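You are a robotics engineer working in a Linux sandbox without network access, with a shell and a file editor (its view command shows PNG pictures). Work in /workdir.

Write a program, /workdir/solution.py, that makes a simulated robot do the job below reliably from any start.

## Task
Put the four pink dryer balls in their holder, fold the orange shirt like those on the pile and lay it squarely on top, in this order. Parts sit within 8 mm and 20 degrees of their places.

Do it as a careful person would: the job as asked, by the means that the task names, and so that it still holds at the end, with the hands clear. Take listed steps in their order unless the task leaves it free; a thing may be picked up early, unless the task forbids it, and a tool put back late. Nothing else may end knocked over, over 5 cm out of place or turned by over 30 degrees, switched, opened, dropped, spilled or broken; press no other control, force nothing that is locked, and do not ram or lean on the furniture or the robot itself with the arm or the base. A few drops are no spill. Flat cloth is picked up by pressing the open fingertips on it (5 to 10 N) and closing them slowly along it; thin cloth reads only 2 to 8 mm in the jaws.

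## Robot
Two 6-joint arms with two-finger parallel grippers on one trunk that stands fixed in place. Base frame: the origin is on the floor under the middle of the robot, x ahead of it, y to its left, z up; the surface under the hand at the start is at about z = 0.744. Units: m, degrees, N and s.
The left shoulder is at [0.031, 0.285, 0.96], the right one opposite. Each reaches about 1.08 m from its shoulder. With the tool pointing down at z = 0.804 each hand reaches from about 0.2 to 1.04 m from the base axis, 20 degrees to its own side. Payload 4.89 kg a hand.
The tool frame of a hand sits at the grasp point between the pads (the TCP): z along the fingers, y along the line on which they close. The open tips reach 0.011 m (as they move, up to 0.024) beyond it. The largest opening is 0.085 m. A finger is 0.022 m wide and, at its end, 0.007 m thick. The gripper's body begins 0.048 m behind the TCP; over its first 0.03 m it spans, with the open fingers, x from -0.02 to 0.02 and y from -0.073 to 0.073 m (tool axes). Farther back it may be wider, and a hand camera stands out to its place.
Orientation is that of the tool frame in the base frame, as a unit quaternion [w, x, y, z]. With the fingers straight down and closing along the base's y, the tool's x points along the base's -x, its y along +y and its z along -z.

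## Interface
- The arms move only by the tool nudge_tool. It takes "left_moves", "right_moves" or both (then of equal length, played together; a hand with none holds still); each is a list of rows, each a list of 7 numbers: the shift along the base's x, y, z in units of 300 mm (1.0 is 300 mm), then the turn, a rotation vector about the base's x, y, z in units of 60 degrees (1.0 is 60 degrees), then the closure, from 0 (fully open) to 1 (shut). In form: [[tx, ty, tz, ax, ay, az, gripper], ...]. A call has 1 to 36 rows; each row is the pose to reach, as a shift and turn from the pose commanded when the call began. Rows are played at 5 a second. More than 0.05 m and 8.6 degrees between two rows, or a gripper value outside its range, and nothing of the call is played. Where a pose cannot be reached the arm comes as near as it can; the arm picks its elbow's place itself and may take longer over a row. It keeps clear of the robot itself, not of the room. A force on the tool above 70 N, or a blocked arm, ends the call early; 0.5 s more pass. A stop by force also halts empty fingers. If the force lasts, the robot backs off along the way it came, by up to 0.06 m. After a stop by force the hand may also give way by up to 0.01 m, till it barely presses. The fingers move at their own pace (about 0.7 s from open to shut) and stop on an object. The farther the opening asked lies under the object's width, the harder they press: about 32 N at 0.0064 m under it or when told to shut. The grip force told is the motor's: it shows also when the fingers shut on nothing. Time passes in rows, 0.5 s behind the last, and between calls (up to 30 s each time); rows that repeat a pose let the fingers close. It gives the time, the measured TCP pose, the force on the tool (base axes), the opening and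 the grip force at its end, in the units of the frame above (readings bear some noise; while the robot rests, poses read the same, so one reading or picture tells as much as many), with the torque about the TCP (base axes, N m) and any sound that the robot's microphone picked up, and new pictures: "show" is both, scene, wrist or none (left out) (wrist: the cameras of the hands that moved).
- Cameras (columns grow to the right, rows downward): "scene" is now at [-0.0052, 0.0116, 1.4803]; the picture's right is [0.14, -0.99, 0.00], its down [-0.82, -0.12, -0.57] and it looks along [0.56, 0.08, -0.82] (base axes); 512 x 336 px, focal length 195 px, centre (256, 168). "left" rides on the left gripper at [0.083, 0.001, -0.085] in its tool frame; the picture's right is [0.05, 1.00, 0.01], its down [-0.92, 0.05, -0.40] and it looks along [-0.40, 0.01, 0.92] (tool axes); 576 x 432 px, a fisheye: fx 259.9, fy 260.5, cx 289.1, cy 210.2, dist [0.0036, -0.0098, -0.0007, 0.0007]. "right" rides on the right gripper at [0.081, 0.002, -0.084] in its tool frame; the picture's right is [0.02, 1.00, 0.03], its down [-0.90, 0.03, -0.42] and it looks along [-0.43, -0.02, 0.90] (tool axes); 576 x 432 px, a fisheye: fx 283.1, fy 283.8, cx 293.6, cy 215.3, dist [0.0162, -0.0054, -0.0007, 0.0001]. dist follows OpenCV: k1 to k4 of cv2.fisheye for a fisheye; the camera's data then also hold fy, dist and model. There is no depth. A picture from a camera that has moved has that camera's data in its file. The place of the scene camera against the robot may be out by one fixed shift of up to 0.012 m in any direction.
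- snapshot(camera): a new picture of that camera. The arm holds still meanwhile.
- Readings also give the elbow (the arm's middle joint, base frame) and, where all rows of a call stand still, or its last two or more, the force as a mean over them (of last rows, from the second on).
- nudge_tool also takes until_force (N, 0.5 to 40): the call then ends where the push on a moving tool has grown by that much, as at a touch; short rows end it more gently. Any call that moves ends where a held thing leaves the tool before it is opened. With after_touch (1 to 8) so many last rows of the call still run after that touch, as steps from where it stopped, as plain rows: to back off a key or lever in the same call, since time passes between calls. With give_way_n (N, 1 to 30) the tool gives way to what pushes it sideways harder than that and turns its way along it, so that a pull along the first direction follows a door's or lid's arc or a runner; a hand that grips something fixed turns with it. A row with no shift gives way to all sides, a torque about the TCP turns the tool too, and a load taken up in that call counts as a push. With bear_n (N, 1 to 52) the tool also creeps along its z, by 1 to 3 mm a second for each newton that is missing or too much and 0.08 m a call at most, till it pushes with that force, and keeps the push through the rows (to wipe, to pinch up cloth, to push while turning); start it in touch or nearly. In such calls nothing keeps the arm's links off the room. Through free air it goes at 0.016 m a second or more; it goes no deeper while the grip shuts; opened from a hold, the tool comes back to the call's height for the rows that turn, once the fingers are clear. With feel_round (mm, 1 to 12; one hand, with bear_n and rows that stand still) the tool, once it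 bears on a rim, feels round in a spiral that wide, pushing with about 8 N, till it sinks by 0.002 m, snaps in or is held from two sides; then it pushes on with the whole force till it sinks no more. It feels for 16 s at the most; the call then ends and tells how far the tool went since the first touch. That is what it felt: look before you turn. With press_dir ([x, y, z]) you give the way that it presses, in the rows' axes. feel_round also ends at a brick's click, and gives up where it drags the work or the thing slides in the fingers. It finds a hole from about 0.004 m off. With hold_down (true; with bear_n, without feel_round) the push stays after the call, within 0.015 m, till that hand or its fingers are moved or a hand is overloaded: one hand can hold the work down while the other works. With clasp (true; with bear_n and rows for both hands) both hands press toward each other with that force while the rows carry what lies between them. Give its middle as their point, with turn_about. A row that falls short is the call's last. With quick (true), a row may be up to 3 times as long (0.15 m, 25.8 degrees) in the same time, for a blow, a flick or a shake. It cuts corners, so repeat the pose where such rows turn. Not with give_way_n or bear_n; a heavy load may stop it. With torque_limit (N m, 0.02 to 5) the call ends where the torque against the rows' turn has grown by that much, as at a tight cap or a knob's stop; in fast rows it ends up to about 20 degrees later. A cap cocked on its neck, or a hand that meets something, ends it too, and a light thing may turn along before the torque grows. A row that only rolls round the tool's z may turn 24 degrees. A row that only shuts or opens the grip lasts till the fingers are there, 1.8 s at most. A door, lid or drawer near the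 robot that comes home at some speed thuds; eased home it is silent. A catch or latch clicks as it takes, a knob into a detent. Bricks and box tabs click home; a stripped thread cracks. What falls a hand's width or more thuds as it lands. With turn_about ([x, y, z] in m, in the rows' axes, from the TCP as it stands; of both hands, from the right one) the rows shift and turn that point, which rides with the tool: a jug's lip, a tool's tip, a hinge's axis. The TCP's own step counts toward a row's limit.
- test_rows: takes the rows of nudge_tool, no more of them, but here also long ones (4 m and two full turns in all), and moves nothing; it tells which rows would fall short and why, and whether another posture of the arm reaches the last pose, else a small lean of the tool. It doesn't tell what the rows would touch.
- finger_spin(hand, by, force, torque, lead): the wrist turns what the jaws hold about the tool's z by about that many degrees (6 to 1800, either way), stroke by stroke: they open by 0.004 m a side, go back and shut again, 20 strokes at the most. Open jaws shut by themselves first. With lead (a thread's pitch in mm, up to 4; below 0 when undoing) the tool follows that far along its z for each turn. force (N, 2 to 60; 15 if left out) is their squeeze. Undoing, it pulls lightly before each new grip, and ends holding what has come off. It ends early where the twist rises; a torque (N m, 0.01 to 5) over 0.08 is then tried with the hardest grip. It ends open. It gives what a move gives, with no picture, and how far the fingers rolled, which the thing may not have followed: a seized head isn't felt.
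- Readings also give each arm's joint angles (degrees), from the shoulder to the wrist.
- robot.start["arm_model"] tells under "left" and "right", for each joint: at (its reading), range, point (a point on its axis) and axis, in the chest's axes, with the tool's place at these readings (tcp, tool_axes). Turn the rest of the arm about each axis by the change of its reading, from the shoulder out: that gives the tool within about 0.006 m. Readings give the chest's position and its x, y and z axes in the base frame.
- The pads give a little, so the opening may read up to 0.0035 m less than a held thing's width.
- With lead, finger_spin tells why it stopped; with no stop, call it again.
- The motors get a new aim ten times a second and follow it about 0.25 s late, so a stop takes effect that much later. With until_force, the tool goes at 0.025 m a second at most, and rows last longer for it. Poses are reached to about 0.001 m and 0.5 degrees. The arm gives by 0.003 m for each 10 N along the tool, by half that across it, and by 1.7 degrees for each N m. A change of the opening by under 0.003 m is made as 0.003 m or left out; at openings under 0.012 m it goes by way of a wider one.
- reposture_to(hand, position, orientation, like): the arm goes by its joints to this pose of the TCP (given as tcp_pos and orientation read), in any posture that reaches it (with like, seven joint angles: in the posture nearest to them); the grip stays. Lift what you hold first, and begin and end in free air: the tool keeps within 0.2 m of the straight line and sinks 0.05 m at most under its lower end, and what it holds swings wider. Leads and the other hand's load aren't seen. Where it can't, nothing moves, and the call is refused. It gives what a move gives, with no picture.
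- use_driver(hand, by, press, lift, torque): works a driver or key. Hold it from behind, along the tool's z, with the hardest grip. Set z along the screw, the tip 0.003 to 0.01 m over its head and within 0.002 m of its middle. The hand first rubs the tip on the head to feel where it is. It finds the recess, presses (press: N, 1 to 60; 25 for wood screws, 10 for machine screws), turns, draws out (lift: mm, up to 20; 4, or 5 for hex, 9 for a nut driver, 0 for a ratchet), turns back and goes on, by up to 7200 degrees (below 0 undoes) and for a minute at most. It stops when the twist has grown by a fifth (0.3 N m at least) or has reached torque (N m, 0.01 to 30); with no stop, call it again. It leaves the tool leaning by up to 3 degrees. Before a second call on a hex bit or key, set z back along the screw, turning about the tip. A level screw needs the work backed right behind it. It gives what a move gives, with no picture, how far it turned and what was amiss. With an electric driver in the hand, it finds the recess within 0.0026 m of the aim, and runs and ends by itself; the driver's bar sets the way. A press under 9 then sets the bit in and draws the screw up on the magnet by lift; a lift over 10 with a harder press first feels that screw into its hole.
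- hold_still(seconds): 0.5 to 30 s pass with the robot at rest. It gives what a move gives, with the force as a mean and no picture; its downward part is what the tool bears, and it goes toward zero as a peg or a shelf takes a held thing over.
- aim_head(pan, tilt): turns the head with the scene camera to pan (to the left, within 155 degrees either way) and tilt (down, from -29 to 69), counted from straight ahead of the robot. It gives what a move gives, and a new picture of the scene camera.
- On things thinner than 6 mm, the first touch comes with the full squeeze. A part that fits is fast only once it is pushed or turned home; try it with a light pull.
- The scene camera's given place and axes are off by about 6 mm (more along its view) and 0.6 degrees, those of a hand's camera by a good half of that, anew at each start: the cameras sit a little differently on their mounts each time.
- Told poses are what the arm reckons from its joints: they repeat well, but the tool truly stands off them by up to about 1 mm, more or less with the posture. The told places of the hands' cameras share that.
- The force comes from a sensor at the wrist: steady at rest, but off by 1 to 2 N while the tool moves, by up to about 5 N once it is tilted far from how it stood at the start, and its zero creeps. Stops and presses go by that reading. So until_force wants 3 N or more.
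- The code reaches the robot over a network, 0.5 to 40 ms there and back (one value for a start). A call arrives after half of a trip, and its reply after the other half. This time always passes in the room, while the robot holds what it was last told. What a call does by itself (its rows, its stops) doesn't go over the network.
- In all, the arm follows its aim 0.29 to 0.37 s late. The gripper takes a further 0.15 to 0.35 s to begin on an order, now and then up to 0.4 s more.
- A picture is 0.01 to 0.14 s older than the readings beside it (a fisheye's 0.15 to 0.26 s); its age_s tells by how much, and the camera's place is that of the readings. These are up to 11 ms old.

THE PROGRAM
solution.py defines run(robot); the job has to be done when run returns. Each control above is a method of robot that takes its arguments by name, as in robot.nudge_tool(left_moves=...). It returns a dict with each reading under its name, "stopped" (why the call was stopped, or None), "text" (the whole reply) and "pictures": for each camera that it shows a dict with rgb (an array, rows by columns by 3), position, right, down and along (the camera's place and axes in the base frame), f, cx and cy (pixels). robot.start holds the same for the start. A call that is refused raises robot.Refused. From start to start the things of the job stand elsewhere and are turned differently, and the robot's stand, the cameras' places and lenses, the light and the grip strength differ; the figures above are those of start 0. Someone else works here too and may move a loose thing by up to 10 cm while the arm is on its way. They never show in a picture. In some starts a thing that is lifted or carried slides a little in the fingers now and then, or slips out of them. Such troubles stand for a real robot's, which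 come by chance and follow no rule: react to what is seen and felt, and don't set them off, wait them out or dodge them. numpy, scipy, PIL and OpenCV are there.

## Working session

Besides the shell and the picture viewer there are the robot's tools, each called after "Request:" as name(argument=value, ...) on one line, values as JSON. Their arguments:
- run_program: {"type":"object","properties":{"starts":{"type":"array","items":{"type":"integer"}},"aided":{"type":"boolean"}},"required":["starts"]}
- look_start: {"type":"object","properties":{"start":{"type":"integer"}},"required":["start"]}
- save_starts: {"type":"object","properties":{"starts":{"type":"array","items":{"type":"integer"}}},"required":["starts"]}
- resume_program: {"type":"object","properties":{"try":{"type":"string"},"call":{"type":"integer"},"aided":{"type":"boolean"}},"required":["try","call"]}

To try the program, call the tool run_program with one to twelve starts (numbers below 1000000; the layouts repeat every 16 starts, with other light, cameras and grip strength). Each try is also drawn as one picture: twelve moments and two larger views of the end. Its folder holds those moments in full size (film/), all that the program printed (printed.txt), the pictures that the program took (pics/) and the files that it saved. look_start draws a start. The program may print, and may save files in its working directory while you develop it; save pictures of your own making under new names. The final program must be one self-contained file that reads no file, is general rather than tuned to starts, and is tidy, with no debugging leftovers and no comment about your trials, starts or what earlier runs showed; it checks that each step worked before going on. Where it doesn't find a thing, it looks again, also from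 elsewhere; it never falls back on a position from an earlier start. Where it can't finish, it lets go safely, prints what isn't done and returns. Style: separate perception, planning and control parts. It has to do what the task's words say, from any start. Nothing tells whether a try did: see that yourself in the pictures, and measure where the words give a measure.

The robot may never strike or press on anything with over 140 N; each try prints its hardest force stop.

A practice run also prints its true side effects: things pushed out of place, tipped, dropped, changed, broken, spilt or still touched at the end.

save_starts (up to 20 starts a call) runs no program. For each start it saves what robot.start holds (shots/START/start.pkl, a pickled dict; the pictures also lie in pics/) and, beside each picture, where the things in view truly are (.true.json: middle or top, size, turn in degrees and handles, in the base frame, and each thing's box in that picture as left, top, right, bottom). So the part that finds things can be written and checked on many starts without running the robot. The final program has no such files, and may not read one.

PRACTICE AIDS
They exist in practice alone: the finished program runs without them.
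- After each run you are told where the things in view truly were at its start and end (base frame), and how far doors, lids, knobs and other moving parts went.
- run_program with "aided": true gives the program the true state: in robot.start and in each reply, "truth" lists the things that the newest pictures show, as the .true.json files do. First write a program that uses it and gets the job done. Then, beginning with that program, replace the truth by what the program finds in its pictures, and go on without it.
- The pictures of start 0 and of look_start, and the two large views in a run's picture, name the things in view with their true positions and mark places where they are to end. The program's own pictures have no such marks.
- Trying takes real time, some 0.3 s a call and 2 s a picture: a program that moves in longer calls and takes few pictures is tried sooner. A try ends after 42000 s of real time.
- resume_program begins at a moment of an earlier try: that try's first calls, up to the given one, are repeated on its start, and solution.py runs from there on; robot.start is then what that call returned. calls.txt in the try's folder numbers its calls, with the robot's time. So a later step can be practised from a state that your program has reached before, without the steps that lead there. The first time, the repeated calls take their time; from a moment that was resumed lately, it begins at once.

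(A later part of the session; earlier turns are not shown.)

```bash
cd /workdir/dev && cat src/30_control.py src/40_job.py
```

```text
# ======================================================================================
# Control
# ======================================================================================

ROW_TIME = 0.2
ROW_SHIFT, ROW_TURN = 0.049, 8.4
BRISK, STEADY, SLOW = 0.42, 0.23, 0.1

# A leg takes hands to poses: at a top speed, in at least so many rows, eased or evenly.
Leg = namedtuple("Leg", "poses speed rows eased", defaults=(STEADY, 1, False))


def pause(rows=1):
    return Leg({}, rows=rows)


def rows_apart(a, b):
    """How many of the longest plain rows lie between two poses."""
    return max(distance(a.pos, b.pos) / ROW_SHIFT, np.linalg.norm(turn_between(a.rot, b.rot)) / ROW_TURN)


class Rig:
    """Both arms: moves given as poses in the base frame, readings and pictures."""

    def __init__(self, robot):
        self.robot = robot
        self.reading = robot.start
        self.aim = {hand: self.measured(hand) for hand in HANDS}
        self.track = [dict(self.aim)]

    @property
    def time(self):
        return self.reading["t"]

    def measured(self, hand):
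        w, x, y, z = self.reading[hand + "_orientation"]
        return Pose(np.array(self.reading[hand + "_tcp_pos"], float),
                    Rotation.from_quat([x, y, z, w]).as_matrix(), min(self.gap(hand), FULL_GAP))

    def gap(self, hand):
        return float(self.reading[hand + "_finger_gap"])

    def tips(self, hand):
        return self.aim[hand].pos + tip_reach(self.aim[hand].gap) * self.aim[hand].rot[:, 2]

    def look(self, camera):
        return View(self.robot.snapshot(camera=camera)["pictures"][camera])

    def face(self, point):
        """Turn the head to a point and return what it sees."""
        offset = point - [0.0, 0.0, 1.49]
        tilt = np.clip(-yaw_of((np.hypot(offset[0], offset[1]), offset[2])), -28, 68)
        self.reading = self.robot.aim_head(pan=yaw_of(offset), tilt=float(tilt))
        return View(self.reading["pictures"]["scene"])

    def move(self, *legs, **options):
        """Play legs in turn, passing over a few rows that fall short. Returns whether they ran through."""
        rows, skips = self._rows(legs), 0
        self.track = [dict(self.aim)] + rows
        while rows:
            missed = self._play(rows[:36], options)
            if self.reading["stopped"] or (missed and skips == 4):
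                return False
            if missed:
                rest, skips = missed + rows[36:], skips + 1
                rows = self._rows([Leg(row, BRISK) for row in rest[min(skips, len(rest) - 1):]])
            else:
                rows = rows[36:]
        return True

    def _rows(self, legs):
        hands = [hand for hand in HANDS if any(hand in leg.poses for leg in legs)] or ["left"]
        rows = [{hand: self.aim[hand] for hand in hands}]
        for leg in legs:
            paths = {hand: self._path(hand, rows[-1][hand], leg.poses.get(hand, Pose())) for hand in hands}
            length = max(length for _, length in paths.values()) * (np.pi / 2 if leg.eased else 1)
            count = max(leg.rows, int(np.ceil(length / (leg.speed * ROW_TIME))))
            shares = np.arange(1, count + 1) / count
            if leg.eased:
                shares = (1 - np.cos(np.pi * shares)) / 2
            rows += [{hand: within_reach(hand, paths[hand][0](share)) for hand in hands} for share in shares]
        return rows[1:]

    @staticmethod
    def _path(hand, start, goal):
        """A straight path as a function of its share, and its length with turns counted in."""
        goal = Pose(*(old if new is None else new for old, new in zip(start, goal)))
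        axis = np.cross(start.rot[:, 2], goal.rot[:, 2])
        swing = yaw_of((start.rot[:, 2] @ goal.rot[:, 2], np.linalg.norm(axis)))
        twist = yaw_of((turn(axis, swing) @ start.rot).T @ goal.rot[:, 0])

        def pose(share):
            return Pose(start.pos + share * (goal.pos - start.pos),
                        turn(axis, swing * share) @ start.rot @ turn(UP, twist * share),
                        start.gap + share * (goal.gap - start.gap))

        if abs(twist) > 20:
            rolls = [posture(hand, *pose(share)[:2]).roll for share in np.linspace(0, 1, 9)]
            if np.abs(np.diff(rolls)).max() > 200:
                twist -= 360 * np.sign(twist)
        return pose, max(distance(start.pos, goal.pos), np.hypot(swing, twist) * ROW_SHIFT / ROW_TURN)

    def _play(self, rows, options):
        """One call. Returns the rows that a shortfall left unplayed."""
        options = dict(options)
        for hand in rows[0]:
            start, track = self.aim[hand], [row[hand] for row in rows]
            options[hand + "_moves"] = [
                [*((pose.pos - start.pos) / 0.3).tolist(),
                 *(turn_between(start.rot, pose.rot) / 60).tolist(),
                 float(np.clip(1 - pose.gap / FULL_GAP, 0, 1))] for pose in track]
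            if any(rows_apart(a, b) > 1 for a, b in zip([start] + track, track)):
                options["quick"] = True
        self.reading = self.robot.nudge_tool(**options)
        short = re.search(r"out of reach[^\n]*?rows? (\d+)", self.reading["text"])
        for hand, goal in rows[-1].items():
            here = self.measured(hand)
            gap = rows[min(int(short[1]), len(rows)) - 1][hand].gap if short else goal.gap
            lost = self.reading["stopped"] or short or rows_apart(here, goal) > 0.4
            self.aim[hand] = Pose(here.pos, here.rot, gap) if lost else goal
        arrived = all(rows_apart(self.aim[hand], goal) < 0.4 and self.aim[hand].gap == goal.gap
                      for hand, goal in rows[-1].items())
        return rows[int(short[1]) - 1:] if short and not arrived else []

    def back_off(self):
        """Retrace the last few rows of a move that was held up."""
        apart = [max(rows_apart(self.aim[hand], pose) for hand, pose in row.items()) for row in self.track]
        behind = self.track[:max(np.argmin(apart), 1)][::-1][:3]
        self.move(*[Leg({hand: pose._replace(gap=None) for hand, pose in row.items()}, SLOW) for row in behind])

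    def travel(self, poses, clear_z, *then):
        """Take hands to poses, no lower than `clear_z` on the way, and in turn if they would meet."""
        orders = [[poses], *([{hand: poses[hand]} for hand in order] for order in permutations(poses))]
        ways = [(0.003 * len(order), [leg for goal in order for leg in self._way(goal, clear_z)]) for order in orders]
        return self.move(*cheapest(ways, self._worst_clash)[1], *then)

    def _way(self, poses, clear_z):
        rise, cross = {}, {}
        for hand, pose in poses.items():
            here = self.aim[hand].pos
            if distance(here[:2], pose.pos[:2]) > 0.03:
                if here[2] < clear_z - 0.005:
                    rise[hand] = Pose(at(here, clear_z))
                if pose.pos[2] < clear_z - 0.005:
                    cross[hand] = pose._replace(pos=at(pose.pos, clear_z))
        return [Leg(rise, BRISK)] * bool(rise) + [Leg({**poses, **cross}, BRISK)] + [Leg(poses)] * bool(cross)

    def _worst_clash(self, legs):
        return max(clash(*(arm_spheres(*item) for item in {**self.aim, **row}.items())) for row in self._rows(legs))

    def touch_down(self, hand, depth):
        """Lower a hand till it touches. Returns the fingertips' height, or None."""
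        if self.move(Leg({hand: Pose(self.aim[hand].pos - depth * UP)}, 0.02), until_force=3.5):
            return None
        return self.measured(hand).pos[2] - tip_reach(self.gap(hand))


# ======================================================================================
# The job
# ======================================================================================

PATIENCE = 1200  # seconds after which no new attempt at the shirt is begun


class Scene:
    """What is known of the table and the things on it, and the looks that keep it fresh."""

    LOOKOUTS = ((0.55, 0.33), (0.68, 0.22), (0.4, 0.55), (0.38, 0.25))

    def __init__(self, rig):
        self.rig = rig
        self.z = NOMINAL_TABLE_Z
        self.table = self.holder = self.pile = self.heap = None
        self.balls = []
        self.bearing = 0.0

    @property
    def clear_z(self):
        return self.z + 0.15

    def overview(self, lookout):
        x, y = self.LOOKOUTS[lookout % len(self.LOOKOUTS)]
        swing = turn(UP, np.clip(self.bearing, -25, 25))
        poses = {hand: Pose(swing @ [x, y * SIDE[hand], self.z + 0.38], swing @ tool_axes(0), FULL_GAP)
                 for hand in HANDS}
        self.rig.travel(poses, self.clear_z, pause(2))
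        return [self.rig.look(camera) for camera in ("scene",) + HANDS]

    def survey(self):
        """Find everything, measuring the table's height by touch."""
        views = []
        for lookout in range(len(self.LOOKOUTS)):
            views += self.overview(lookout)
            if self._identify(views):
                break
            views.append(self.rig.face(at(0.7 * heading(self.bearing), self.z)))
        else:
            raise Stuck("the table, the holder, the pile or the shirt was not found")
        self._feel_height()
        self._identify(views)

    def _identify(self, views):
        grid = Grid((0.65, 0.0), 1.0, 0.004)

        def nearest_sighting(finder, place_of):
            seen = [(view, finder(view, grid, self.z)) for view in views]
            seen = [(distance(view.pos[:2], place_of(found)) / (view.pos[2] - self.z), found)
                    for view, found in seen if found is not None]
            return min(seen, key=lambda sighting: sighting[0])[1] if seen else None

        holder = nearest_sighting(find_holder, lambda box: box.centre)
        pile = nearest_sighting(find_pile, lambda box: box.centre)
        heap = nearest_sighting(find_heap, lambda place: place)
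        places = [box.centre for box in (holder, pile) if box] + ([] if heap is None else [heap])
        if places:
            self.bearing = yaw_of(np.mean(places, axis=0))
        if len(places) < 3:
            return False
        table = find_table(views, self.z, np.array(places))
        if table is None:
            return False
        self.holder, self.pile, self.heap, self.table = holder, pile, heap, table
        self.list_balls(views)
        return True

    def list_balls(self, views):
        """Merge the balls of several views, trusting the steepest sighting of each."""
        grid = Grid((0.65, 0.0), 1.0, 0.004)
        seen = [(distance(view.pos[:2], ball) / (view.pos[2] - self.z), ball)
                for view in views for ball in find_balls(view, grid, self.z)]
        self.balls = []
        for slant, ball in sorted(seen, key=lambda sighting: sighting[0]):
            if (slant < 1.6 and self.table.margin(ball) > -0.02
                    and all(distance(ball, known) > 0.042 for known in self.balls)):
                self.balls.append(ball)

    def room(self, places, but=None):
        """Free distance round places, up to the holder, the pile and the balls."""
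        free = np.minimum(box_distance(self.holder, places), box_distance(self.pile, places) - 0.01)
        for ball in self.balls:
            if but is None or distance(ball, but) > 0.03:
                free = np.minimum(free, np.linalg.norm(places[..., :2] - ball, axis=-1) - BALL_RADIUS)
        return free

    def ground(self, places, radii):
        """The height of the highest known thing within a radius of each place; a wall backs the table."""
        return self.z + np.max([PILE_HEIGHT * (box_distance(self.pile, places) < radii + 0.01),
                                2.4 * BALL_RADIUS * (box_distance(self.holder, places) < radii),
                                1.0 * (self.table.depth_of(places) + radii > self.table.DEPTH - 0.02)], axis=0)

    def free_spot(self, hands, near):
        """An empty place on the table that the hands reach with their fingers down."""
        places = Grid(near, 0.6, 0.03).places().reshape(-1, 2)
        free = np.minimum(self.room(places), self.table.margin(places))
        free = np.minimum(free, np.linalg.norm(places - self.heap, axis=1) - 0.13)
        merit = np.minimum(free, 0.12) - 0.1 * np.linalg.norm(places - near, axis=1)
        for place in places[np.argsort(-merit)]:
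            if all(reaches(hand, at(place, self.z + rise), tool_axes(outward_yaw(hand, place)), 0.03)
                   for hand in hands for rise in (0.0, 0.16)):
                return place
        raise Stuck("no free place on the table is within reach")

    def _feel_height(self):
        spot = self.free_spot(["right"], (self.heap + self.pile.centre) / 2)
        above = Pose(at(spot, self.z + 0.045), tool_axes(outward_yaw("right", spot)), 0.0)
        self.rig.travel({"right": above}, self.clear_z, pause())
        height = self.rig.touch_down("right", 0.055)
        if height is None:
            raise Stuck("the table's top was not felt")
        self.z = self.table.z = height
        self.rig.move(Leg({"right": Pose(at(spot, self.clear_z))}))


class BallStowing:
    """Takes the loose balls to the holder's cells, one by one."""

    GRASP_HEIGHT = 0.036
    SEATED = 0.014

    def __init__(self, rig, scene):
        self.rig, self.scene = rig, scene

    def run(self):
        scene = self.scene
        for attempt in range(16):
            loose = [ball for ball in scene.balls if not self._seated(ball)]
            if loose and self._stow(min(loose, key=lambda ball: distance(ball, scene.holder.centre))):
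                continue
            if not loose and not self._empty_cells(self._holder_hand()):
                return
            views = scene.overview(attempt)
            grid = Grid(scene.holder.centre, 0.3, 0.003)
            sightings = (find_holder(view, grid, scene.z) for view in reversed(views))
            scene.holder = next((box for box in sightings if box), scene.holder)
            scene.list_balls(views)
            self._empty_cells(self._holder_hand())
        raise Stuck("not all four balls are in the holder")

    def _seated(self, ball):
        return min(distance(ball, cell) for cell in holder_cells(self.scene.holder)) < self.SEATED

    def _holder_hand(self):
        return min(HANDS, key=lambda hand: distance(ARM_BASE[hand][:2], self.scene.holder.centre))

    def _go(self, hand, pose):
        """Bring a hand to rest at a pose while the other one waits on its own side."""
        idle = OTHER[hand]
        aside = Pose(np.array([0.45, 0.5 * SIDE[idle], self.scene.z + 0.36]), tool_axes(0))
        self.rig.travel({hand: pose, idle: aside}, self.scene.clear_z, pause(2))

    def _holds_ball(self, hand):
        return self.rig.aim[hand].gap < 0.03 < self.rig.gap(hand)

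    def _refresh_balls(self, hand, view, centre, radius):
        """Replace what is known of the balls round a place by what a close view shows."""
        scene = self.scene
        seen = find_balls(view, Grid(centre, radius + 0.04, 0.0015), scene.z)
        if self._holds_ball(hand):
            toward_held = unit(self.rig.aim[hand].pos - view.pos)
            seen = [ball for ball in seen
                    if unit(at(ball, scene.z + BALL_RADIUS) - view.pos) @ toward_held < 0.955]
        seen = [ball for ball in seen if distance(ball, centre) < radius]
        scene.balls = seen + [ball for ball in scene.balls if distance(ball, centre) >= radius
                              and all(distance(ball, new) > 0.04 for new in seen)]
        return seen

    def _empty_cells(self, hand):
        """Look at the holder from above and return its empty cells."""
        scene = self.scene
        for height in (0.26, 0.26, 0.38, 0.26, 0.45, 0.26):
            self._go(hand, viewpoint(hand, at(scene.holder.centre, scene.z), height))
            view = self.rig.look(hand)
            holder = find_holder(view, Grid(scene.holder.centre, 0.25, 0.001), scene.z)
            if holder is None:
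                continue
            shift = distance(holder.centre, scene.holder.centre)
            scene.holder = holder
            if shift < 0.025 and height < 0.3:
                balls = self._refresh_balls(hand, view, holder.centre, 0.085)
                return [cell for cell in holder_cells(holder)
                        if all(distance(cell, ball) > self.SEATED for ball in balls)]
        raise Stuck("the ball holder is no longer to be seen")

    def _stow(self, ball):
        """Take one ball to the holder, or nearer to the hand that reaches the holder."""
        hand = self._holder_hand()
        if self._grasp_pose(hand, ball) is not None:
            return self._pick(hand, ball) and self._put_in_holder(hand)
        hand = OTHER[hand]
        if not self._pick(hand, ball):
            return False
        self.put_down()
        return True

    def put_down(self):
        """Set a ball that is in hand on a free place that both hands reach."""
        scene = self.scene
        for hand in filter(self._holds_ball, HANDS):
            spot = scene.free_spot(HANDS, self.rig.aim[hand].pos[:2])
            self._go(hand, Pose(at(spot, scene.z + self.GRASP_HEIGHT + 0.012), tool_axes(outward_yaw(hand, spot))))
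            self.rig.touch_down(hand, 0.025)
            self._let_go(hand)
            scene.balls.append(spot)

    def _grasp_pose(self, hand, ball):
        scene = self.scene
        lifted = 0.012 if box_distance(scene.holder, ball) < 0 else 0.0
        middle = at(ball, scene.z + BALL_RADIUS + lifted)
        rot = plan_ball_grasp(hand, middle, lambda spots: scene.room(spots, but=ball))
        if rot is None:
            return None
        return Pose(middle - (self.GRASP_HEIGHT - BALL_RADIUS) * rot[:, 2], rot, 0.078)

    def _pick(self, hand, ball):
        rig, scene = self.rig, self.scene
        back = 0.13
        for _ in range(7):
            grasp = self._grasp_pose(hand, ball)
            if grasp is None:
                return False
            self._go(hand, grasp._replace(pos=grasp.pos - back * grasp.rot[:, 2]))
            seen = self._refresh_balls(hand, rig.look(hand), ball, 0.13 if back > 0.1 else 0.035)
            seen = [found for found in seen if not self._seated(found)]
            if not seen:
                if back > 0.1:
                    return False
                back = 0.16
                continue
            found = min(seen, key=lambda place: distance(place, ball))
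            shift, ball = found - ball, found
            if back < 0.1 and np.linalg.norm(shift) < 0.01:
                break
            back = 0.055 if np.linalg.norm(shift) < 0.03 else 0.13
        else:
            return False
        goal = grasp.pos + at(shift, 0)
        arrived = rig.move(Leg({hand: Pose(goal - 0.04 * grasp.rot[:, 2])}, SLOW), Leg({hand: Pose(goal)}, SLOW))
        if arrived:
            rig.move(Leg({hand: Pose(gap=0.056)}), Leg({hand: Pose(gap=0.02)}))
        rig.move(Leg({hand: Pose(goal + 0.02 * UP)}, SLOW), Leg({hand: Pose(goal + 0.02 * UP - 0.11 * grasp.rot[:, 2])}))
        scene.balls = [known for known in scene.balls if distance(known, ball) > 0.02]
        return self._holds_ball(hand)

    def _put_in_holder(self, hand):
        rig, scene = self.rig, self.scene
        for _ in range(4):
            cells = self._empty_cells(hand)
            if not self._holds_ball(hand):
                return False
            if not cells:
                raise Stuck("the holder has no empty cell for the ball in hand")
            cell = max(cells, key=lambda place: distance(place, ARM_BASE[hand][:2]))
            rot = plan_ball_release(hand, at(cell, scene.z + 0.04), scene.holder)
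            if rot is None:
                raise Stuck("the holder is out of reach")
            beyond = tip_reach(rig.gap(hand)) - (self.GRASP_HEIGHT - BALL_RADIUS)
            tips_below = beyond * abs(rot[2, 2]) + FINGER_WIDTH / 2 * abs(rot[2, 0])
            rim = scene.z + HOLDER_HEIGHT * scene.holder.size.mean() / 0.123
            goal = at(cell, rim + tips_below + 0.002) - (self.GRASP_HEIGHT - BALL_RADIUS) * rot[:, 2]
            self._go(hand, Pose(goal + 0.05 * UP, rot))
            if not self._holds_ball(hand):
                return False
            if holder_in_place(rig.look(hand), scene.holder, scene.z):
                break
        else:
            raise Stuck("the holder does not stay in place")
        rig.move(Leg({hand: Pose(goal + 0.018 * UP)}, SLOW))
        rig.move(Leg({hand: Pose(goal)}, 0.025), until_force=5)
        self._let_go(hand)
        self._empty_cells(hand)
        return True

    def _let_go(self, hand):
        here = self.rig.aim[hand]
        self.rig.move(Leg({hand: Pose(gap=min(self.rig.gap(hand) + 0.01, FULL_GAP))}), pause(2),
                      Leg({hand: Pose(here.pos + 0.02 * UP - 0.03 * here.rot[:, 2])}, SLOW),
                      Leg({hand: Pose(here.pos + 0.05 * UP - 0.07 * here.rot[:, 2])}))
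```

```bash
cd /workdir/dev && cat src/45_shirt.py src/50_run.py
```

```text
class ClothHandling:
    """Pinching, carrying, releasing and looking at the shirt on the table."""

    def __init__(self, rig, scene):
        self.rig, self.scene = rig, scene
        self.yaws = {}

    def move(self, *legs):
        self._check_arrival(self.rig.move(*legs))

    def travel(self, poses, *then):
        """Take some hands to poses while an idle one waits on its own side."""
        idle = {hand: self.aside(hand) for hand in HANDS if not self.holds(hand)}
        self._check_arrival(self.rig.travel({**idle, **poses}, self.scene.clear_z, *then))

    def _check_arrival(self, arrived):
        if not arrived:
            self.rig.back_off()
            raise Setback("an arm was held up")

    def aside(self, hand):
        return Pose(np.array([0.42, 0.58 * SIDE[hand], self.scene.z + 0.3]), tool_axes(0), FULL_GAP)

    def holds(self, hand):
        return self.rig.aim[hand].gap == 0 and self.rig.gap(hand) > 0.0012

    def check_hold(self, *hands):
        if not all(self.holds(hand) for hand in hands):
            raise Setback("the shirt is not in the fingers")

    def view(self, centre, height, slant=0.22):
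        """Look down on a place with the nearer hand."""
        hand = nearer_hand(centre)
        yaw = self.scene.table.yaw / 2 if height > 0.38 else None
        self.travel({hand: viewpoint(hand, at(centre, self.scene.z), height, yaw, slant, 9)._replace(gap=FULL_GAP)},
                    pause(2))
        return self.rig.look(hand)

    def outline(self, view, centre, level):
        shape = Silhouette(view, self.scene.table, centre, self.scene.z + level)
        if shape.area < 0.002:
            raise Setback("the shirt is not where it was expected")
        self.scene.heap = shape.places.mean(0)
        return shape

    def silhouette(self, centre, height=0.46, level=0.004):
        return self.outline(self.view(centre, height), centre, level)

    def packet(self, near, level=0.0):
        """The folded shirt's silhouette and rectangle, where it lies about as the box `near`."""
        shape = self.outline(self.view(near.centre, level + 0.29, 0.05), near.centre, level + 0.014)
        return shape, shape.rectangle(near.yaw)

    def look_at_pile(self):
        scene = self.scene
        for height in (0.33, 0.45, 0.3, 0.36, 0.27):
            pile = find_top_shirt(self.view(scene.pile.centre, height, 0.05), scene.table, scene.pile.centre)
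            if pile is not None:
                shift, scene.pile = distance(pile.centre, scene.pile.centre), pile
                if shift < 0.03:
                    return pile
        raise Stuck("the top shirt of the pile is not to be seen")

    def pinch(self, spots, gap=0.04):
        """Press the open fingertips on the cloth and shut them along it.

        A spot is a place, a yaw and, if the hand is to turn far afterwards, that swing.
        """
        z = self.scene.z
        rots = {hand: level_jaws(hand, at(spot[0], z), nearest_yaw(hand, *spot), gap).rot
                for hand, spot in spots.items()}

        def poses(hands, height, opening):
            return {hand: tips_pose(at(spots[hand][0], z + height), rots[hand], opening) for hand in hands}

        self.yaws.update({hand: yaw_of(rot[:, 1]) - 90 for hand, rot in rots.items()})
        self.travel(poses(spots, 0.04, gap), Leg(poses(spots, 0.0005, gap), 0.07), pause(1),
                    Leg(poses(spots, 0.001, 0.0), rows=3))
        empty = [hand for hand in spots if not self.holds(hand)]
        if empty:
            self.move(Leg(poses(empty, 0.025, 0.0), SLOW), Leg({hand: Pose(gap=gap + 0.02) for hand in empty}),
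                      Leg(poses(empty, -0.0005, gap + 0.02), 0.05), pause(1), Leg(poses(empty, 0.0, 0.0), rows=6))
        self.check_hold(*spots)

    def scoop(self, grips, frame, rots, gaps):
        """Work one fingertip of each hand under an edge, up to its grip, while the jaws close in steps."""
        def poses(share, height, gap):
            return {hand: lower_tip_pose(grip.tip(frame, self.scene.z + height, share * (grip.depth + 0.008)),
                                         rots[hand], gap) for hand, grip in grips.items()}

        self.travel(poses(1, 0.04, gaps[0]), Leg(poses(1, 0.0, gaps[0]), 0.07))
        for share, gap in zip(np.linspace(1, 0, len(gaps))[1:], gaps[1:]):
            self.move(Leg({hand: Pose(gap=gap) for hand in grips}), Leg(poses(share, 0.0, gap), 0.05))
        self.move(Leg({hand: Pose(gap=0.0) for hand in grips}))
        self.check_hold(*grips)

    def press(self, strokes, yaw, gap, level):
        """Bring the fingertips down to a level at the start of each stroke and draw them to its end."""
        hand, z = nearer_hand(*strokes[0]), self.scene.z + level
        rot = level_jaws(hand, at(strokes[0][0], z), nearest_yaw(hand, strokes[0][0], yaw), gap).rot
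        legs = []
        for start, end in strokes:
            above, down, across, away = ({hand: tips_pose(at(place, z + height), rot, gap)} for place, height
                                         in ((start, 0.048), (start, 0.0), (end, 0.0), (end, 0.048)))
            legs += [Leg(above), Leg(down, 0.08), pause(1), Leg(across, 0.04, eased=True), Leg(away, 0.12)]
        self.travel(legs[0].poses, *legs[1:])

    def held(self, hand, place, height, swing=0.0):
        """The pose that brings what a hand pinches over a place, turned by `swing`."""
        return leaned(hand, at(place, self.scene.z + height), tool_axes(self.yaws[hand] + swing))

    def release(self, hands, gap=0.04, rows=1):
        aim = self.rig.aim
        opened = {hand: Pose(aim[hand].pos + (tip_reach(0) - tip_reach(gap)) * aim[hand].rot[:, 2], gap=gap)
                  for hand in hands}
        self.move(Leg(opened, rows=rows), pause(1),
                  Leg({hand: Pose(aim[hand].pos - 0.04 * aim[hand].rot[:, 2] + 0.02 * UP) for hand in hands}))

    def put_down(self):
        """Let go of the shirt, low over the open part of the table, and draw the hands back."""
        rig, scene = self.rig, self.scene
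        for hand in sorted(HANDS, key=lambda hand: (self.holds(hand), rig.tips(hand)[2])):
            if self.holds(hand) and not self.holds(OTHER[hand]) and rig.tips(hand)[2] > scene.z + 0.05:
                spot = plan_fold_frame(scene.table, scene.room).origin
                low = level_jaws(hand, at(spot, scene.z + 0.06), outward_yaw(hand, spot), 0.0)
                rig.travel({OTHER[hand]: self.aside(OTHER[hand])}, scene.clear_z)
                rig.travel({hand: low}, np.clip(rig.aim[hand].pos[2], scene.z + 0.35, scene.z + 0.55))
            here = rig.aim[hand]
            rig.move(Leg({hand: Pose(gap=max(here.gap, 0.04))}), pause(1),
                     Leg({hand: Pose(here.pos + 0.04 * UP - 0.06 * here.rot[:, 2])}, SLOW))


class Unfolding(ClothHandling):
    """Turns the shirt, however it lies, into one that lies flat on its front with its sleeves spread."""

    CUFF_TO_CUFF = 0.76
    hold_bearing, began_at_hem = 0.0, False

    def run(self):
        """Returns the silhouette and the axes of the flat shirt."""
        goal = plan_fold_frame(self.scene.table, self.scene.room)
        shape = self._find_shirt()
        hem = find_hem(shape, goal.yaw)
        self.began_at_hem = not self.began_at_hem and hem_lies_free(shape, hem, self.scene.room)
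        if not self.began_at_hem:
            self._take_body(shape)
            shape, hem = self._lay_by_cuffs("left", 0.6)
        for _ in range(3):
            shape, frame = self._spread_sleeves(*self._lay_by_hem(shape, hem, goal))
            if not shows_front(self.view(frame.to_base([0, -0.14]), 0.19, 0.05), self.scene.table, frame):
                return shape, frame
            cuffs = {hand: find_cuff(shape, frame, -SIDE[hand]) for hand in HANDS}
            hand = "left" if reach_cost("left", cuffs["left"][0]) < 0.17 else "right"
            self.pinch({hand: cuffs[hand]}, 0.06)
            shape, hem = self._lay_by_cuffs(hand, 0.8)
        raise Setback("the shirt does not come to lie on its front")

    def _find_shirt(self):
        scene = self.scene
        for lookout in range(len(scene.LOOKOUTS) + 2):
            shape = Silhouette(self.view(scene.heap, 0.42), scene.table, scene.heap, scene.z + 0.004)
            if shape.area > 0.012:
                shift, scene.heap = distance(scene.heap, shape.places.mean(0)), shape.places.mean(0)
                if shift < 0.08:
                    return shape
            else:
                sightings = (find_heap(view, Grid((0.65, 0.0), 1.0, 0.004), scene.z) for view in scene.overview(lookout))
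                scene.heap = next((place for place in sightings if place is not None), scene.heap)
        raise Stuck("the orange shirt is not to be seen on the table")

    def _take_body(self, shape):
        """Get the shirt's body into the left hand, by another part of it each time."""
        scene = self.scene
        if reach_cost("left", scene.heap) > 0.1:
            self._take_body_with("right", shape)
            self._hang(Trail(0.0, "right", plan_fold_frame(scene.table, scene.room).origin, None), 0.6)
            self.put_down()
            shape = self._find_shirt()
        self._take_body_with("left", shape)

    def _take_body_with(self, hand, shape):
        self.hold_bearing += 137.5
        spot = find_body_hold(shape, self.scene.room, self.hold_bearing)
        heights = (0.009, 0.003) if spot is None else (0.028,) if shape.area < 0.06 else ()
        if any(self._grab_heap(hand, height) for height in heights):
            return
        if spot is None:
            raise Setback("the shirt was not caught")
        self.pinch({hand: (spot, outward_yaw(hand, spot))})

    def _grab_heap(self, hand, height):
        """Take hold of the top of the crumpled shirt, after a last look from close by."""
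        scene = self.scene
        for _ in range(4):
            spot, ground = scene.heap, scene.ground(scene.heap, 0.04)
            low = level_jaws(hand, at(spot, ground + height), outward_yaw(hand, spot), 0.05)
            self.travel({hand: Pose(low.pos - 0.13 * low.rot[:, 2], low.rot, FULL_GAP)}, pause(2))
            self.outline(self.rig.look(hand), spot, ground - scene.z + 0.03)
            if distance(spot, scene.heap) < 0.035:
                break
        self.move(Leg({hand: low._replace(pos=low.pos + 0.06 * UP)}), Leg({hand: low}, SLOW),
                  Leg({hand: Pose(gap=0.0)}))
        return self.holds(hand)

    def _take_cuffs(self, holder, first_height):
        """Get one cuff into each hand: the lowest point of a hanging shirt is a cuff."""
        scene = self.scene
        trail = plan_trail(scene.table, scene.room, holder)
        self.rig.face(at(trail.start, scene.z + 0.2))
        for height in (first_height, 0.8, 0.8):
            self._hang(trail, height)
            length = hanging_length(self.rig.look("scene"), at(trail.start, scene.z + height), scene.z)
            if length > 0.62:
                return self._take_lowest_point(trail, self.CUFF_TO_CUFF, OTHER[holder])
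            self._take_lowest_point(trail, length, holder)
        raise Setback("no cuff came to hang lowest")

    def _hang(self, trail, height):
        """Lift the shirt over the start of the trail, straight up at first where other things are near."""
        holder, here = trail.holder, self.rig.aim[trail.holder].pos[:2]
        self.yaws[holder] = outward_yaw(holder, trail.start)
        first = here if self.scene.room(here) < 0.06 else (here + trail.start) / 2
        self.move(Leg({holder: self.held(holder, first, 0.38), OTHER[holder]: self.aside(OTHER[holder])}, BRISK),
                  Leg({holder: self.held(holder, trail.start, height - 0.08)}, BRISK),
                  Leg({holder: self.held(holder, trail.start, height)}), pause(2))
        self.scene.heap = trail.start
        self.check_hold(holder)

    def _take_lowest_point(self, trail, length, taker):
        """Trail the hanging shirt's tip out on the table and pinch it with `taker`."""
        scene, holder = self.scene, trail.holder
        if taker == holder:
            low = self.held(holder, trail.end, 0.07)
        else:
            low = self.held(holder, 0.85 * trail.end + 0.15 * trail.start, length - 0.24)
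        self.move(Leg({holder: self.held(holder, trail.start, max(length, 0.2) + 0.02)}, BRISK),
                  Leg({holder: low}, 0.35, eased=True))
        self.check_hold(holder)
        if taker == holder:
            self.release([holder], 0.07)
        spot = 0.8 * trail.start + 0.2 * trail.end
        watch = viewpoint(taker, at(spot if taker == holder else trail.start, scene.z), 0.27, scene.table.yaw)
        self.move(Leg({taker: watch._replace(gap=FULL_GAP)}, BRISK), pause(1))
        shape = self.outline(self.rig.look(taker), spot, 0.006)
        self.pinch({taker: shape.far_end(trail.end + 0.6 * unit(trail.end - trail.start))}, 0.06)

    def _pair(self, frame):
        """A function that gives both hands' poses for what they hold, at (u, v) and its mirror."""
        swing = wrap(frame.yaw + 90 - yaw_of(self.rig.tips("left") - self.rig.tips("right")))
        return lambda u, v, height: {hand: self.held(hand, frame.to_base([SIDE[hand] * u, v]), height, swing)
                                     for hand in HANDS}

    def _lay_by_cuffs(self, holder, first_height):
        """Stretch the shirt between its cuffs and draw it onto the table, so that its hem lies free."""
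        rig, scene = self.rig, self.scene
        self._take_cuffs(holder, first_height)
        frame = plan_cuff_frame(scene.table, scene.room)
        both = self._pair(frame)
        raised = {hand: Pose(at(pose.pos, max(pose.pos[2], scene.z + 0.2))) for hand, pose in rig.aim.items()}
        self.move(Leg(raised, 0.3), Leg(both(0.31, 0.2, 0.31), 0.3))
        rig.move(Leg(both(0.39, 0.2, 0.31), 0.025), until_force=3)
        self.check_hold(*HANDS)
        half = distance(rig.tips("left"), rig.tips("right")) / 2 - 0.008
        self.move(Leg(both(half, 0.3, 0.26)), pause(2), Leg(both(half, 0.07, 0.04)), Leg(both(half, 0, 0.012), 0.15))
        self.release(HANDS)
        shape = self.silhouette(frame.to_base([0, 0.1]), 0.4)
        hem = find_hem(shape, frame.yaw)
        if not hem_lies_free(shape, hem, scene.room):
            raise Setback("the hem does not lie free")
        return shape, hem

    def _lay_by_hem(self, shape, hem, goal):
        """Hang the shirt from the corners of its hem and draw it out on the table, collar first."""
        corners = {hand: find_hem_corner(shape, hem, SIDE[hand], 0.012) for hand in HANDS}
        self.pinch({hand: (corners[hand], hem.yaw) for hand in HANDS}, 0.03)
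        half = distance(*corners.values()) / 2 - 0.005
        here, there = self._pair(Frame(hem.origin, hem.yaw)), self._pair(goal)
        self.move(Leg(here(half, 0.17, 0.1)), Leg(here(half, 0.14, 0.42), 0.3), Leg(there(half, -0.1, 0.52)),
                  Leg(there(half, -0.33, 0.49)), pause(2))
        self.check_hold(*HANDS)
        self.move(*[Leg(there(half, v, height)) for v, height in ((-0.33, 0.44), (-0.28, 0.375), (-0.14, 0.32), (0.12, 0.045))],
                  Leg(there(half, 0.175, 0.012), 0.15), Leg(there(half, 0.185, 0.002), SLOW))
        self.release(HANDS, 0.03, 3)
        return self._flat_shirt(goal.to_base([0, -0.04]), goal.yaw)

    def _flat_shirt(self, centre, yaw, least_scale=0.93):
        shape = self.silhouette(centre)
        frame = find_body(shape, yaw)
        if frame is None or frame.scale < least_scale:
            raise Setback("the shirt does not lie flat")
        return shape, frame

    def _spread_sleeves(self, shape, frame):
        """Lay both sleeves out to the sides, and stroke out a pleat that this leaves across the back."""
        full_scale = frame.scale
        for _ in range(3):
            cuffs = {hand: find_cuff(shape, frame, SIDE[hand])
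                     for hand in HANDS if not sleeve_spread(shape, frame, SIDE[hand])}
            if not cuffs or any(distance(frame.to_local(place), (0, 0.1)) < 0.285 for place, _ in cuffs.values()):
                break
            self._swing_out(shape, frame, cuffs)
            shape, frame = self._flat_shirt(frame.to_base([0, -0.02]), frame.yaw, 0.78)
        pleat = (full_scale - frame.scale) * (HEM_CORNER[1] - NECK_POINT[1])
        if pleat > 0.01:
            yoke = frame.to_base([0, NECK_POINT[1] + 0.04])
            self.press([(yoke, yoke - pleat * heading(frame.yaw))], frame.yaw, 0.07, 0.0005)
            shape, frame = self._flat_shirt(frame.to_base([0, -0.02]), frame.yaw)
        if min(np.abs(list(shape.span(frame, -0.12, 0.04).values()))) < 0.28:
            raise Setback("the sleeves do not lie spread")
        return shape, frame

    def _swing_out(self, shape, frame, cuffs):
        ways = {hand: FROM_UNDER if sleeve_turned_under(shape, frame, SIDE[hand]) else FROM_OVER for hand in cuffs}
        self.pinch({hand: (*cuffs[hand], -SIDE[hand] * ways[hand].swing) for hand in cuffs})
        paths = {hand: [self.held(hand, *step) for step in spreading_path(
            hand, frame, cuffs[hand][0], self.yaws[hand], self.scene.table, ways[hand])] for hand in cuffs}
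        self.move(*[Leg(poses, 0.18) for poses in in_step(paths)])
        self.release(cuffs, 0.04, 3)


class Folding(ClothHandling):
    """Folds the flat shirt: both sides with their sleeves onto its back, then the collar to the hem."""

    SLEEVE_PINCH = 0.04
    BULGE = 0.011
    HEM_TUCK = 0.052

    def run(self, shape, frame):
        """Returns the silhouette and the rectangle of the folded shirt, its yaw toward its collar."""
        half = self.scene.pile.size.mean() / 2 - self.BULGE
        ends = [find_sleeve_end(shape, frame, SIDE[hand]) for hand in HANDS]
        frame, bottom = Frame(frame.origin, frame.yaw), frame.scale * HEM_CORNER[1]
        for end in ends:
            self._fold_side(frame, end, half)
        shape = self.silhouette(frame.origin, 0.36, 0.01)
        for widest in (half + 0.014, half + 0.018):
            wide = [hand for hand, u in shape.span(frame, bottom - 0.04, bottom + 0.06).items() if abs(u) > widest]
            for hand in wide:
                self._fold_hem_corner(frame, shape.span(frame, bottom - 0.045, bottom - 0.025)[hand], bottom - 0.035)
            if wide:
                shape = self.silhouette(frame.origin, 0.36, 0.01)
            strip = shape.rectangle(frame.yaw)
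            frame, bottom = Frame(strip.centre, strip.yaw), strip.size[0] / 2
        self._fold_in_half(shape, frame, bottom)
        return self.packet(Box(frame.to_base([0, bottom / 2]), None, frame.yaw))

    def _fold_side(self, frame, sleeve_end, half):
        """Take the end of a sleeve to its mirror image, so that the side follows, and then toward the hem."""
        path = side_fold_path(frame, sleeve_end, half, self.SLEEVE_PINCH)
        hand = nearer_hand(sleeve_end, *(step[0] for step in path))
        self.pinch({hand: (sleeve_end, frame.yaw)}, self.SLEEVE_PINCH)
        self.move(*[Leg({hand: self.held(hand, *step)}, 0.2) for step in path[:5]], pause(1),
                  *[Leg({hand: self.held(hand, *step)}, 0.2) for step in path[5:]])
        self.check_hold(hand)
        self.release([hand], 0.035)

    def _fold_hem_corner(self, frame, edge, v):
        """Turn in a corner of the hem that has not followed its side."""
        side = np.sign(edge)
        corner = frame.to_base([edge - side * 0.01, v])
        hand = nearer_hand(corner)
        self.pinch({hand: (corner, frame.yaw)}, 0.03)
        self.rig.move(*[Leg({hand: self.held(hand, frame.to_base([side * u, v]), height)}, SLOW)
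                        for u, height in ((0.09, 0.02), (self.HEM_TUCK + 0.015, 0.024), (self.HEM_TUCK, 0.01))])
        self.release([hand], 0.02)

    def _fold_in_half(self, shape, frame, bottom):
        """Take both shoulders from the sides and turn them over onto the hem."""
        scene, aim = self.scene, self.rig.aim
        start, end = 0.03 - bottom, bottom - 0.032
        edges = shape.span(frame, start - 0.01, start + 0.01)
        plans = {hand: plan_half_fold(hand, frame, edges[hand] - SIDE[hand] * SHOULDER_DEPTH, start, end,
                                      scene.z, scene.ground) for hand in HANDS}
        self.scoop({hand: plans[hand].grip for hand in HANDS}, frame, {hand: plans[hand].rot for hand in HANDS},
                   (0.045, 0.028, 0.014))
        self.move(*[Leg(poses, 0.2) for poses in in_step({hand: plans[hand].path for hand in HANDS})])
        self.move(Leg({hand: Pose(gap=0.025) for hand in HANDS}),
                  Leg({hand: Pose(aim[hand].pos - 0.05 * aim[hand].rot[:, 2]) for hand in HANDS}, SLOW))


class Stacking(ClothHandling):
    """Lays the folded shirt on the pile. It hangs from its open end on the way, which keeps it folded."""

    SIDE_YIELD, COLLAR_YIELD = 0.006, 0.023

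    def run(self, shape, packet):
        """Returns the silhouette and the rectangle of the shirt as it then lies on the pile."""
        scene = self.scene
        pile, level = self.look_at_pile(), scene.z + PILE_HEIGHT
        v = packet.size[0] / 2 - 0.04
        edges = shape.span(Frame(packet.centre, packet.yaw), v - 0.01, v + 0.01)
        places = {hand: (edges[hand] - SIDE[hand] * SIDE_DEPTH, v) for hand in HANDS}
        carry = plan_side_carry(places, packet, scene.z, advanced(pile, self.SIDE_YIELD), level, scene.ground)
        if carry is None:
            hand = nearer_hand(pile.centre)
            packet = self._hand_over(places, packet, hand)
            carry = plan_carry({hand: collar_grip(hand, packet, pile)}, packet, scene.z,
                               advanced(pile, self.COLLAR_YIELD), level, scene.ground)
        if carry is None:
            raise Setback("the arms find no way to the pile")
        self._carry(carry, packet)
        self._pat_flat(self._centre(pile))
        return self.packet(pile, PILE_HEIGHT)

    def _hand_over(self, places, packet, hand):
        """Lay the packet where the one hand that reaches the pile can take it."""
        scene = self.scene
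        for box in islice(stopovers(scene.table, scene.room, scene.ground, packet, scene.pile, hand), 6):
            carry = plan_side_carry(places, packet, scene.z, box, scene.z, scene.ground)
            if carry is not None:
                self._carry(carry, packet)
                return self.packet(box)[1]
        return packet

    def _carry(self, carry, packet):
        self.scoop(carry.grips, Frame(packet.centre, packet.yaw), carry.rots, (0.08, 0.06, 0.042, 0.024))
        self.move(*[Leg(poses, SLOW) for poses in carry.rising])
        slack = self._pull_taut(carry.rising[-1]) if len(carry.grips) > 1 else 0.0
        self.check_hold(*carry.grips)
        crossing, laying, (opened, withdrawn, raised) = ([parted(poses, slack) for poses in steps]
                                                         for steps in (carry.crossing, carry.laying, carry.leaving))
        self.move(*[Leg(poses) for poses in crossing], pause(1))
        self.check_hold(*carry.grips)
        self.move(*[Leg(poses, 0.08) for poses in laying])
        self.move(Leg(opened, 0.03), pause(1), Leg(withdrawn, 0.06), Leg(raised, 0.15))

    def _pull_taut(self, poses):
        """Move both hands apart till the cloth between them draws. Returns the slack that each took up."""
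        self.rig.move(Leg(parted(poses, 0.011), 0.006), until_force=3)
        return np.mean([distance(self.rig.aim[hand].pos, pose.pos) for hand, pose in poses.items()]) - 0.003

    def _centre(self, pile):
        """Stroke the shirt to the middle of the pile. Returns its rectangle."""
        packet = self.packet(pile, PILE_HEIGHT)[1]
        for _ in range(2):
            stroke = plan_centring_stroke(packet, pile)
            if stroke is None:
                break
            self.press([stroke], pile.yaw + 90, 0.07, PILE_HEIGHT + 0.01)
            packet = self.packet(pile, PILE_HEIGHT)[1]
        return packet

    def _pat_flat(self, packet):
        places = Frame(packet.centre, packet.yaw).to_base(PATS)
        self.press(list(zip(places, places)), packet.yaw + 90, 0.03, PILE_HEIGHT + 0.013)


def fold_and_stack(rig, scene):
    """Fold the shirt and lay it on the pile, beginning again till it lies there neatly."""
    unfolding, folding, stacking = (step(rig, scene) for step in (Unfolding, Folding, Stacking))
    stacking.look_at_pile()
    while True:
        try:
            shape, packet = folding.run(*unfolding.run())
            flaw = fold_flaw(shape, packet, scene.pile)
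            if flaw is None or rig.time > PATIENCE:
                spare = 0.007 if rig.time < 0.6 * PATIENCE else 0.0
                flaw = stack_flaw(*stacking.run(shape, packet), scene.pile, spare)
        except Setback as setback:
            flaw = str(setback)
        if flaw is None:
            return
        if rig.time > PATIENCE:
            raise Stuck(flaw)
        print(f"Beginning again with the shirt: {flaw}.")
        unfolding.put_down()


def run(robot):
    rig = Rig(robot)
    scene = Scene(rig)
    undone = ["the balls are not all in their holder", "the shirt does not lie neatly folded on the pile"]
    try:
        scene.survey()
        BallStowing(rig, scene).run()
        del undone[0]
        fold_and_stack(rig, scene)
        undone = ["a ball has left the holder"]
        BallStowing(rig, scene).run()
        print("Done: the balls are in their holder and the folded shirt lies on the pile.")
    except (Stuck, robot.Refused) as reason:
        BallStowing(rig, scene).put_down()
        ClothHandling(rig, scene).put_down()
        print(f"Not done: {' and '.join(undone)} ({reason}).")
```

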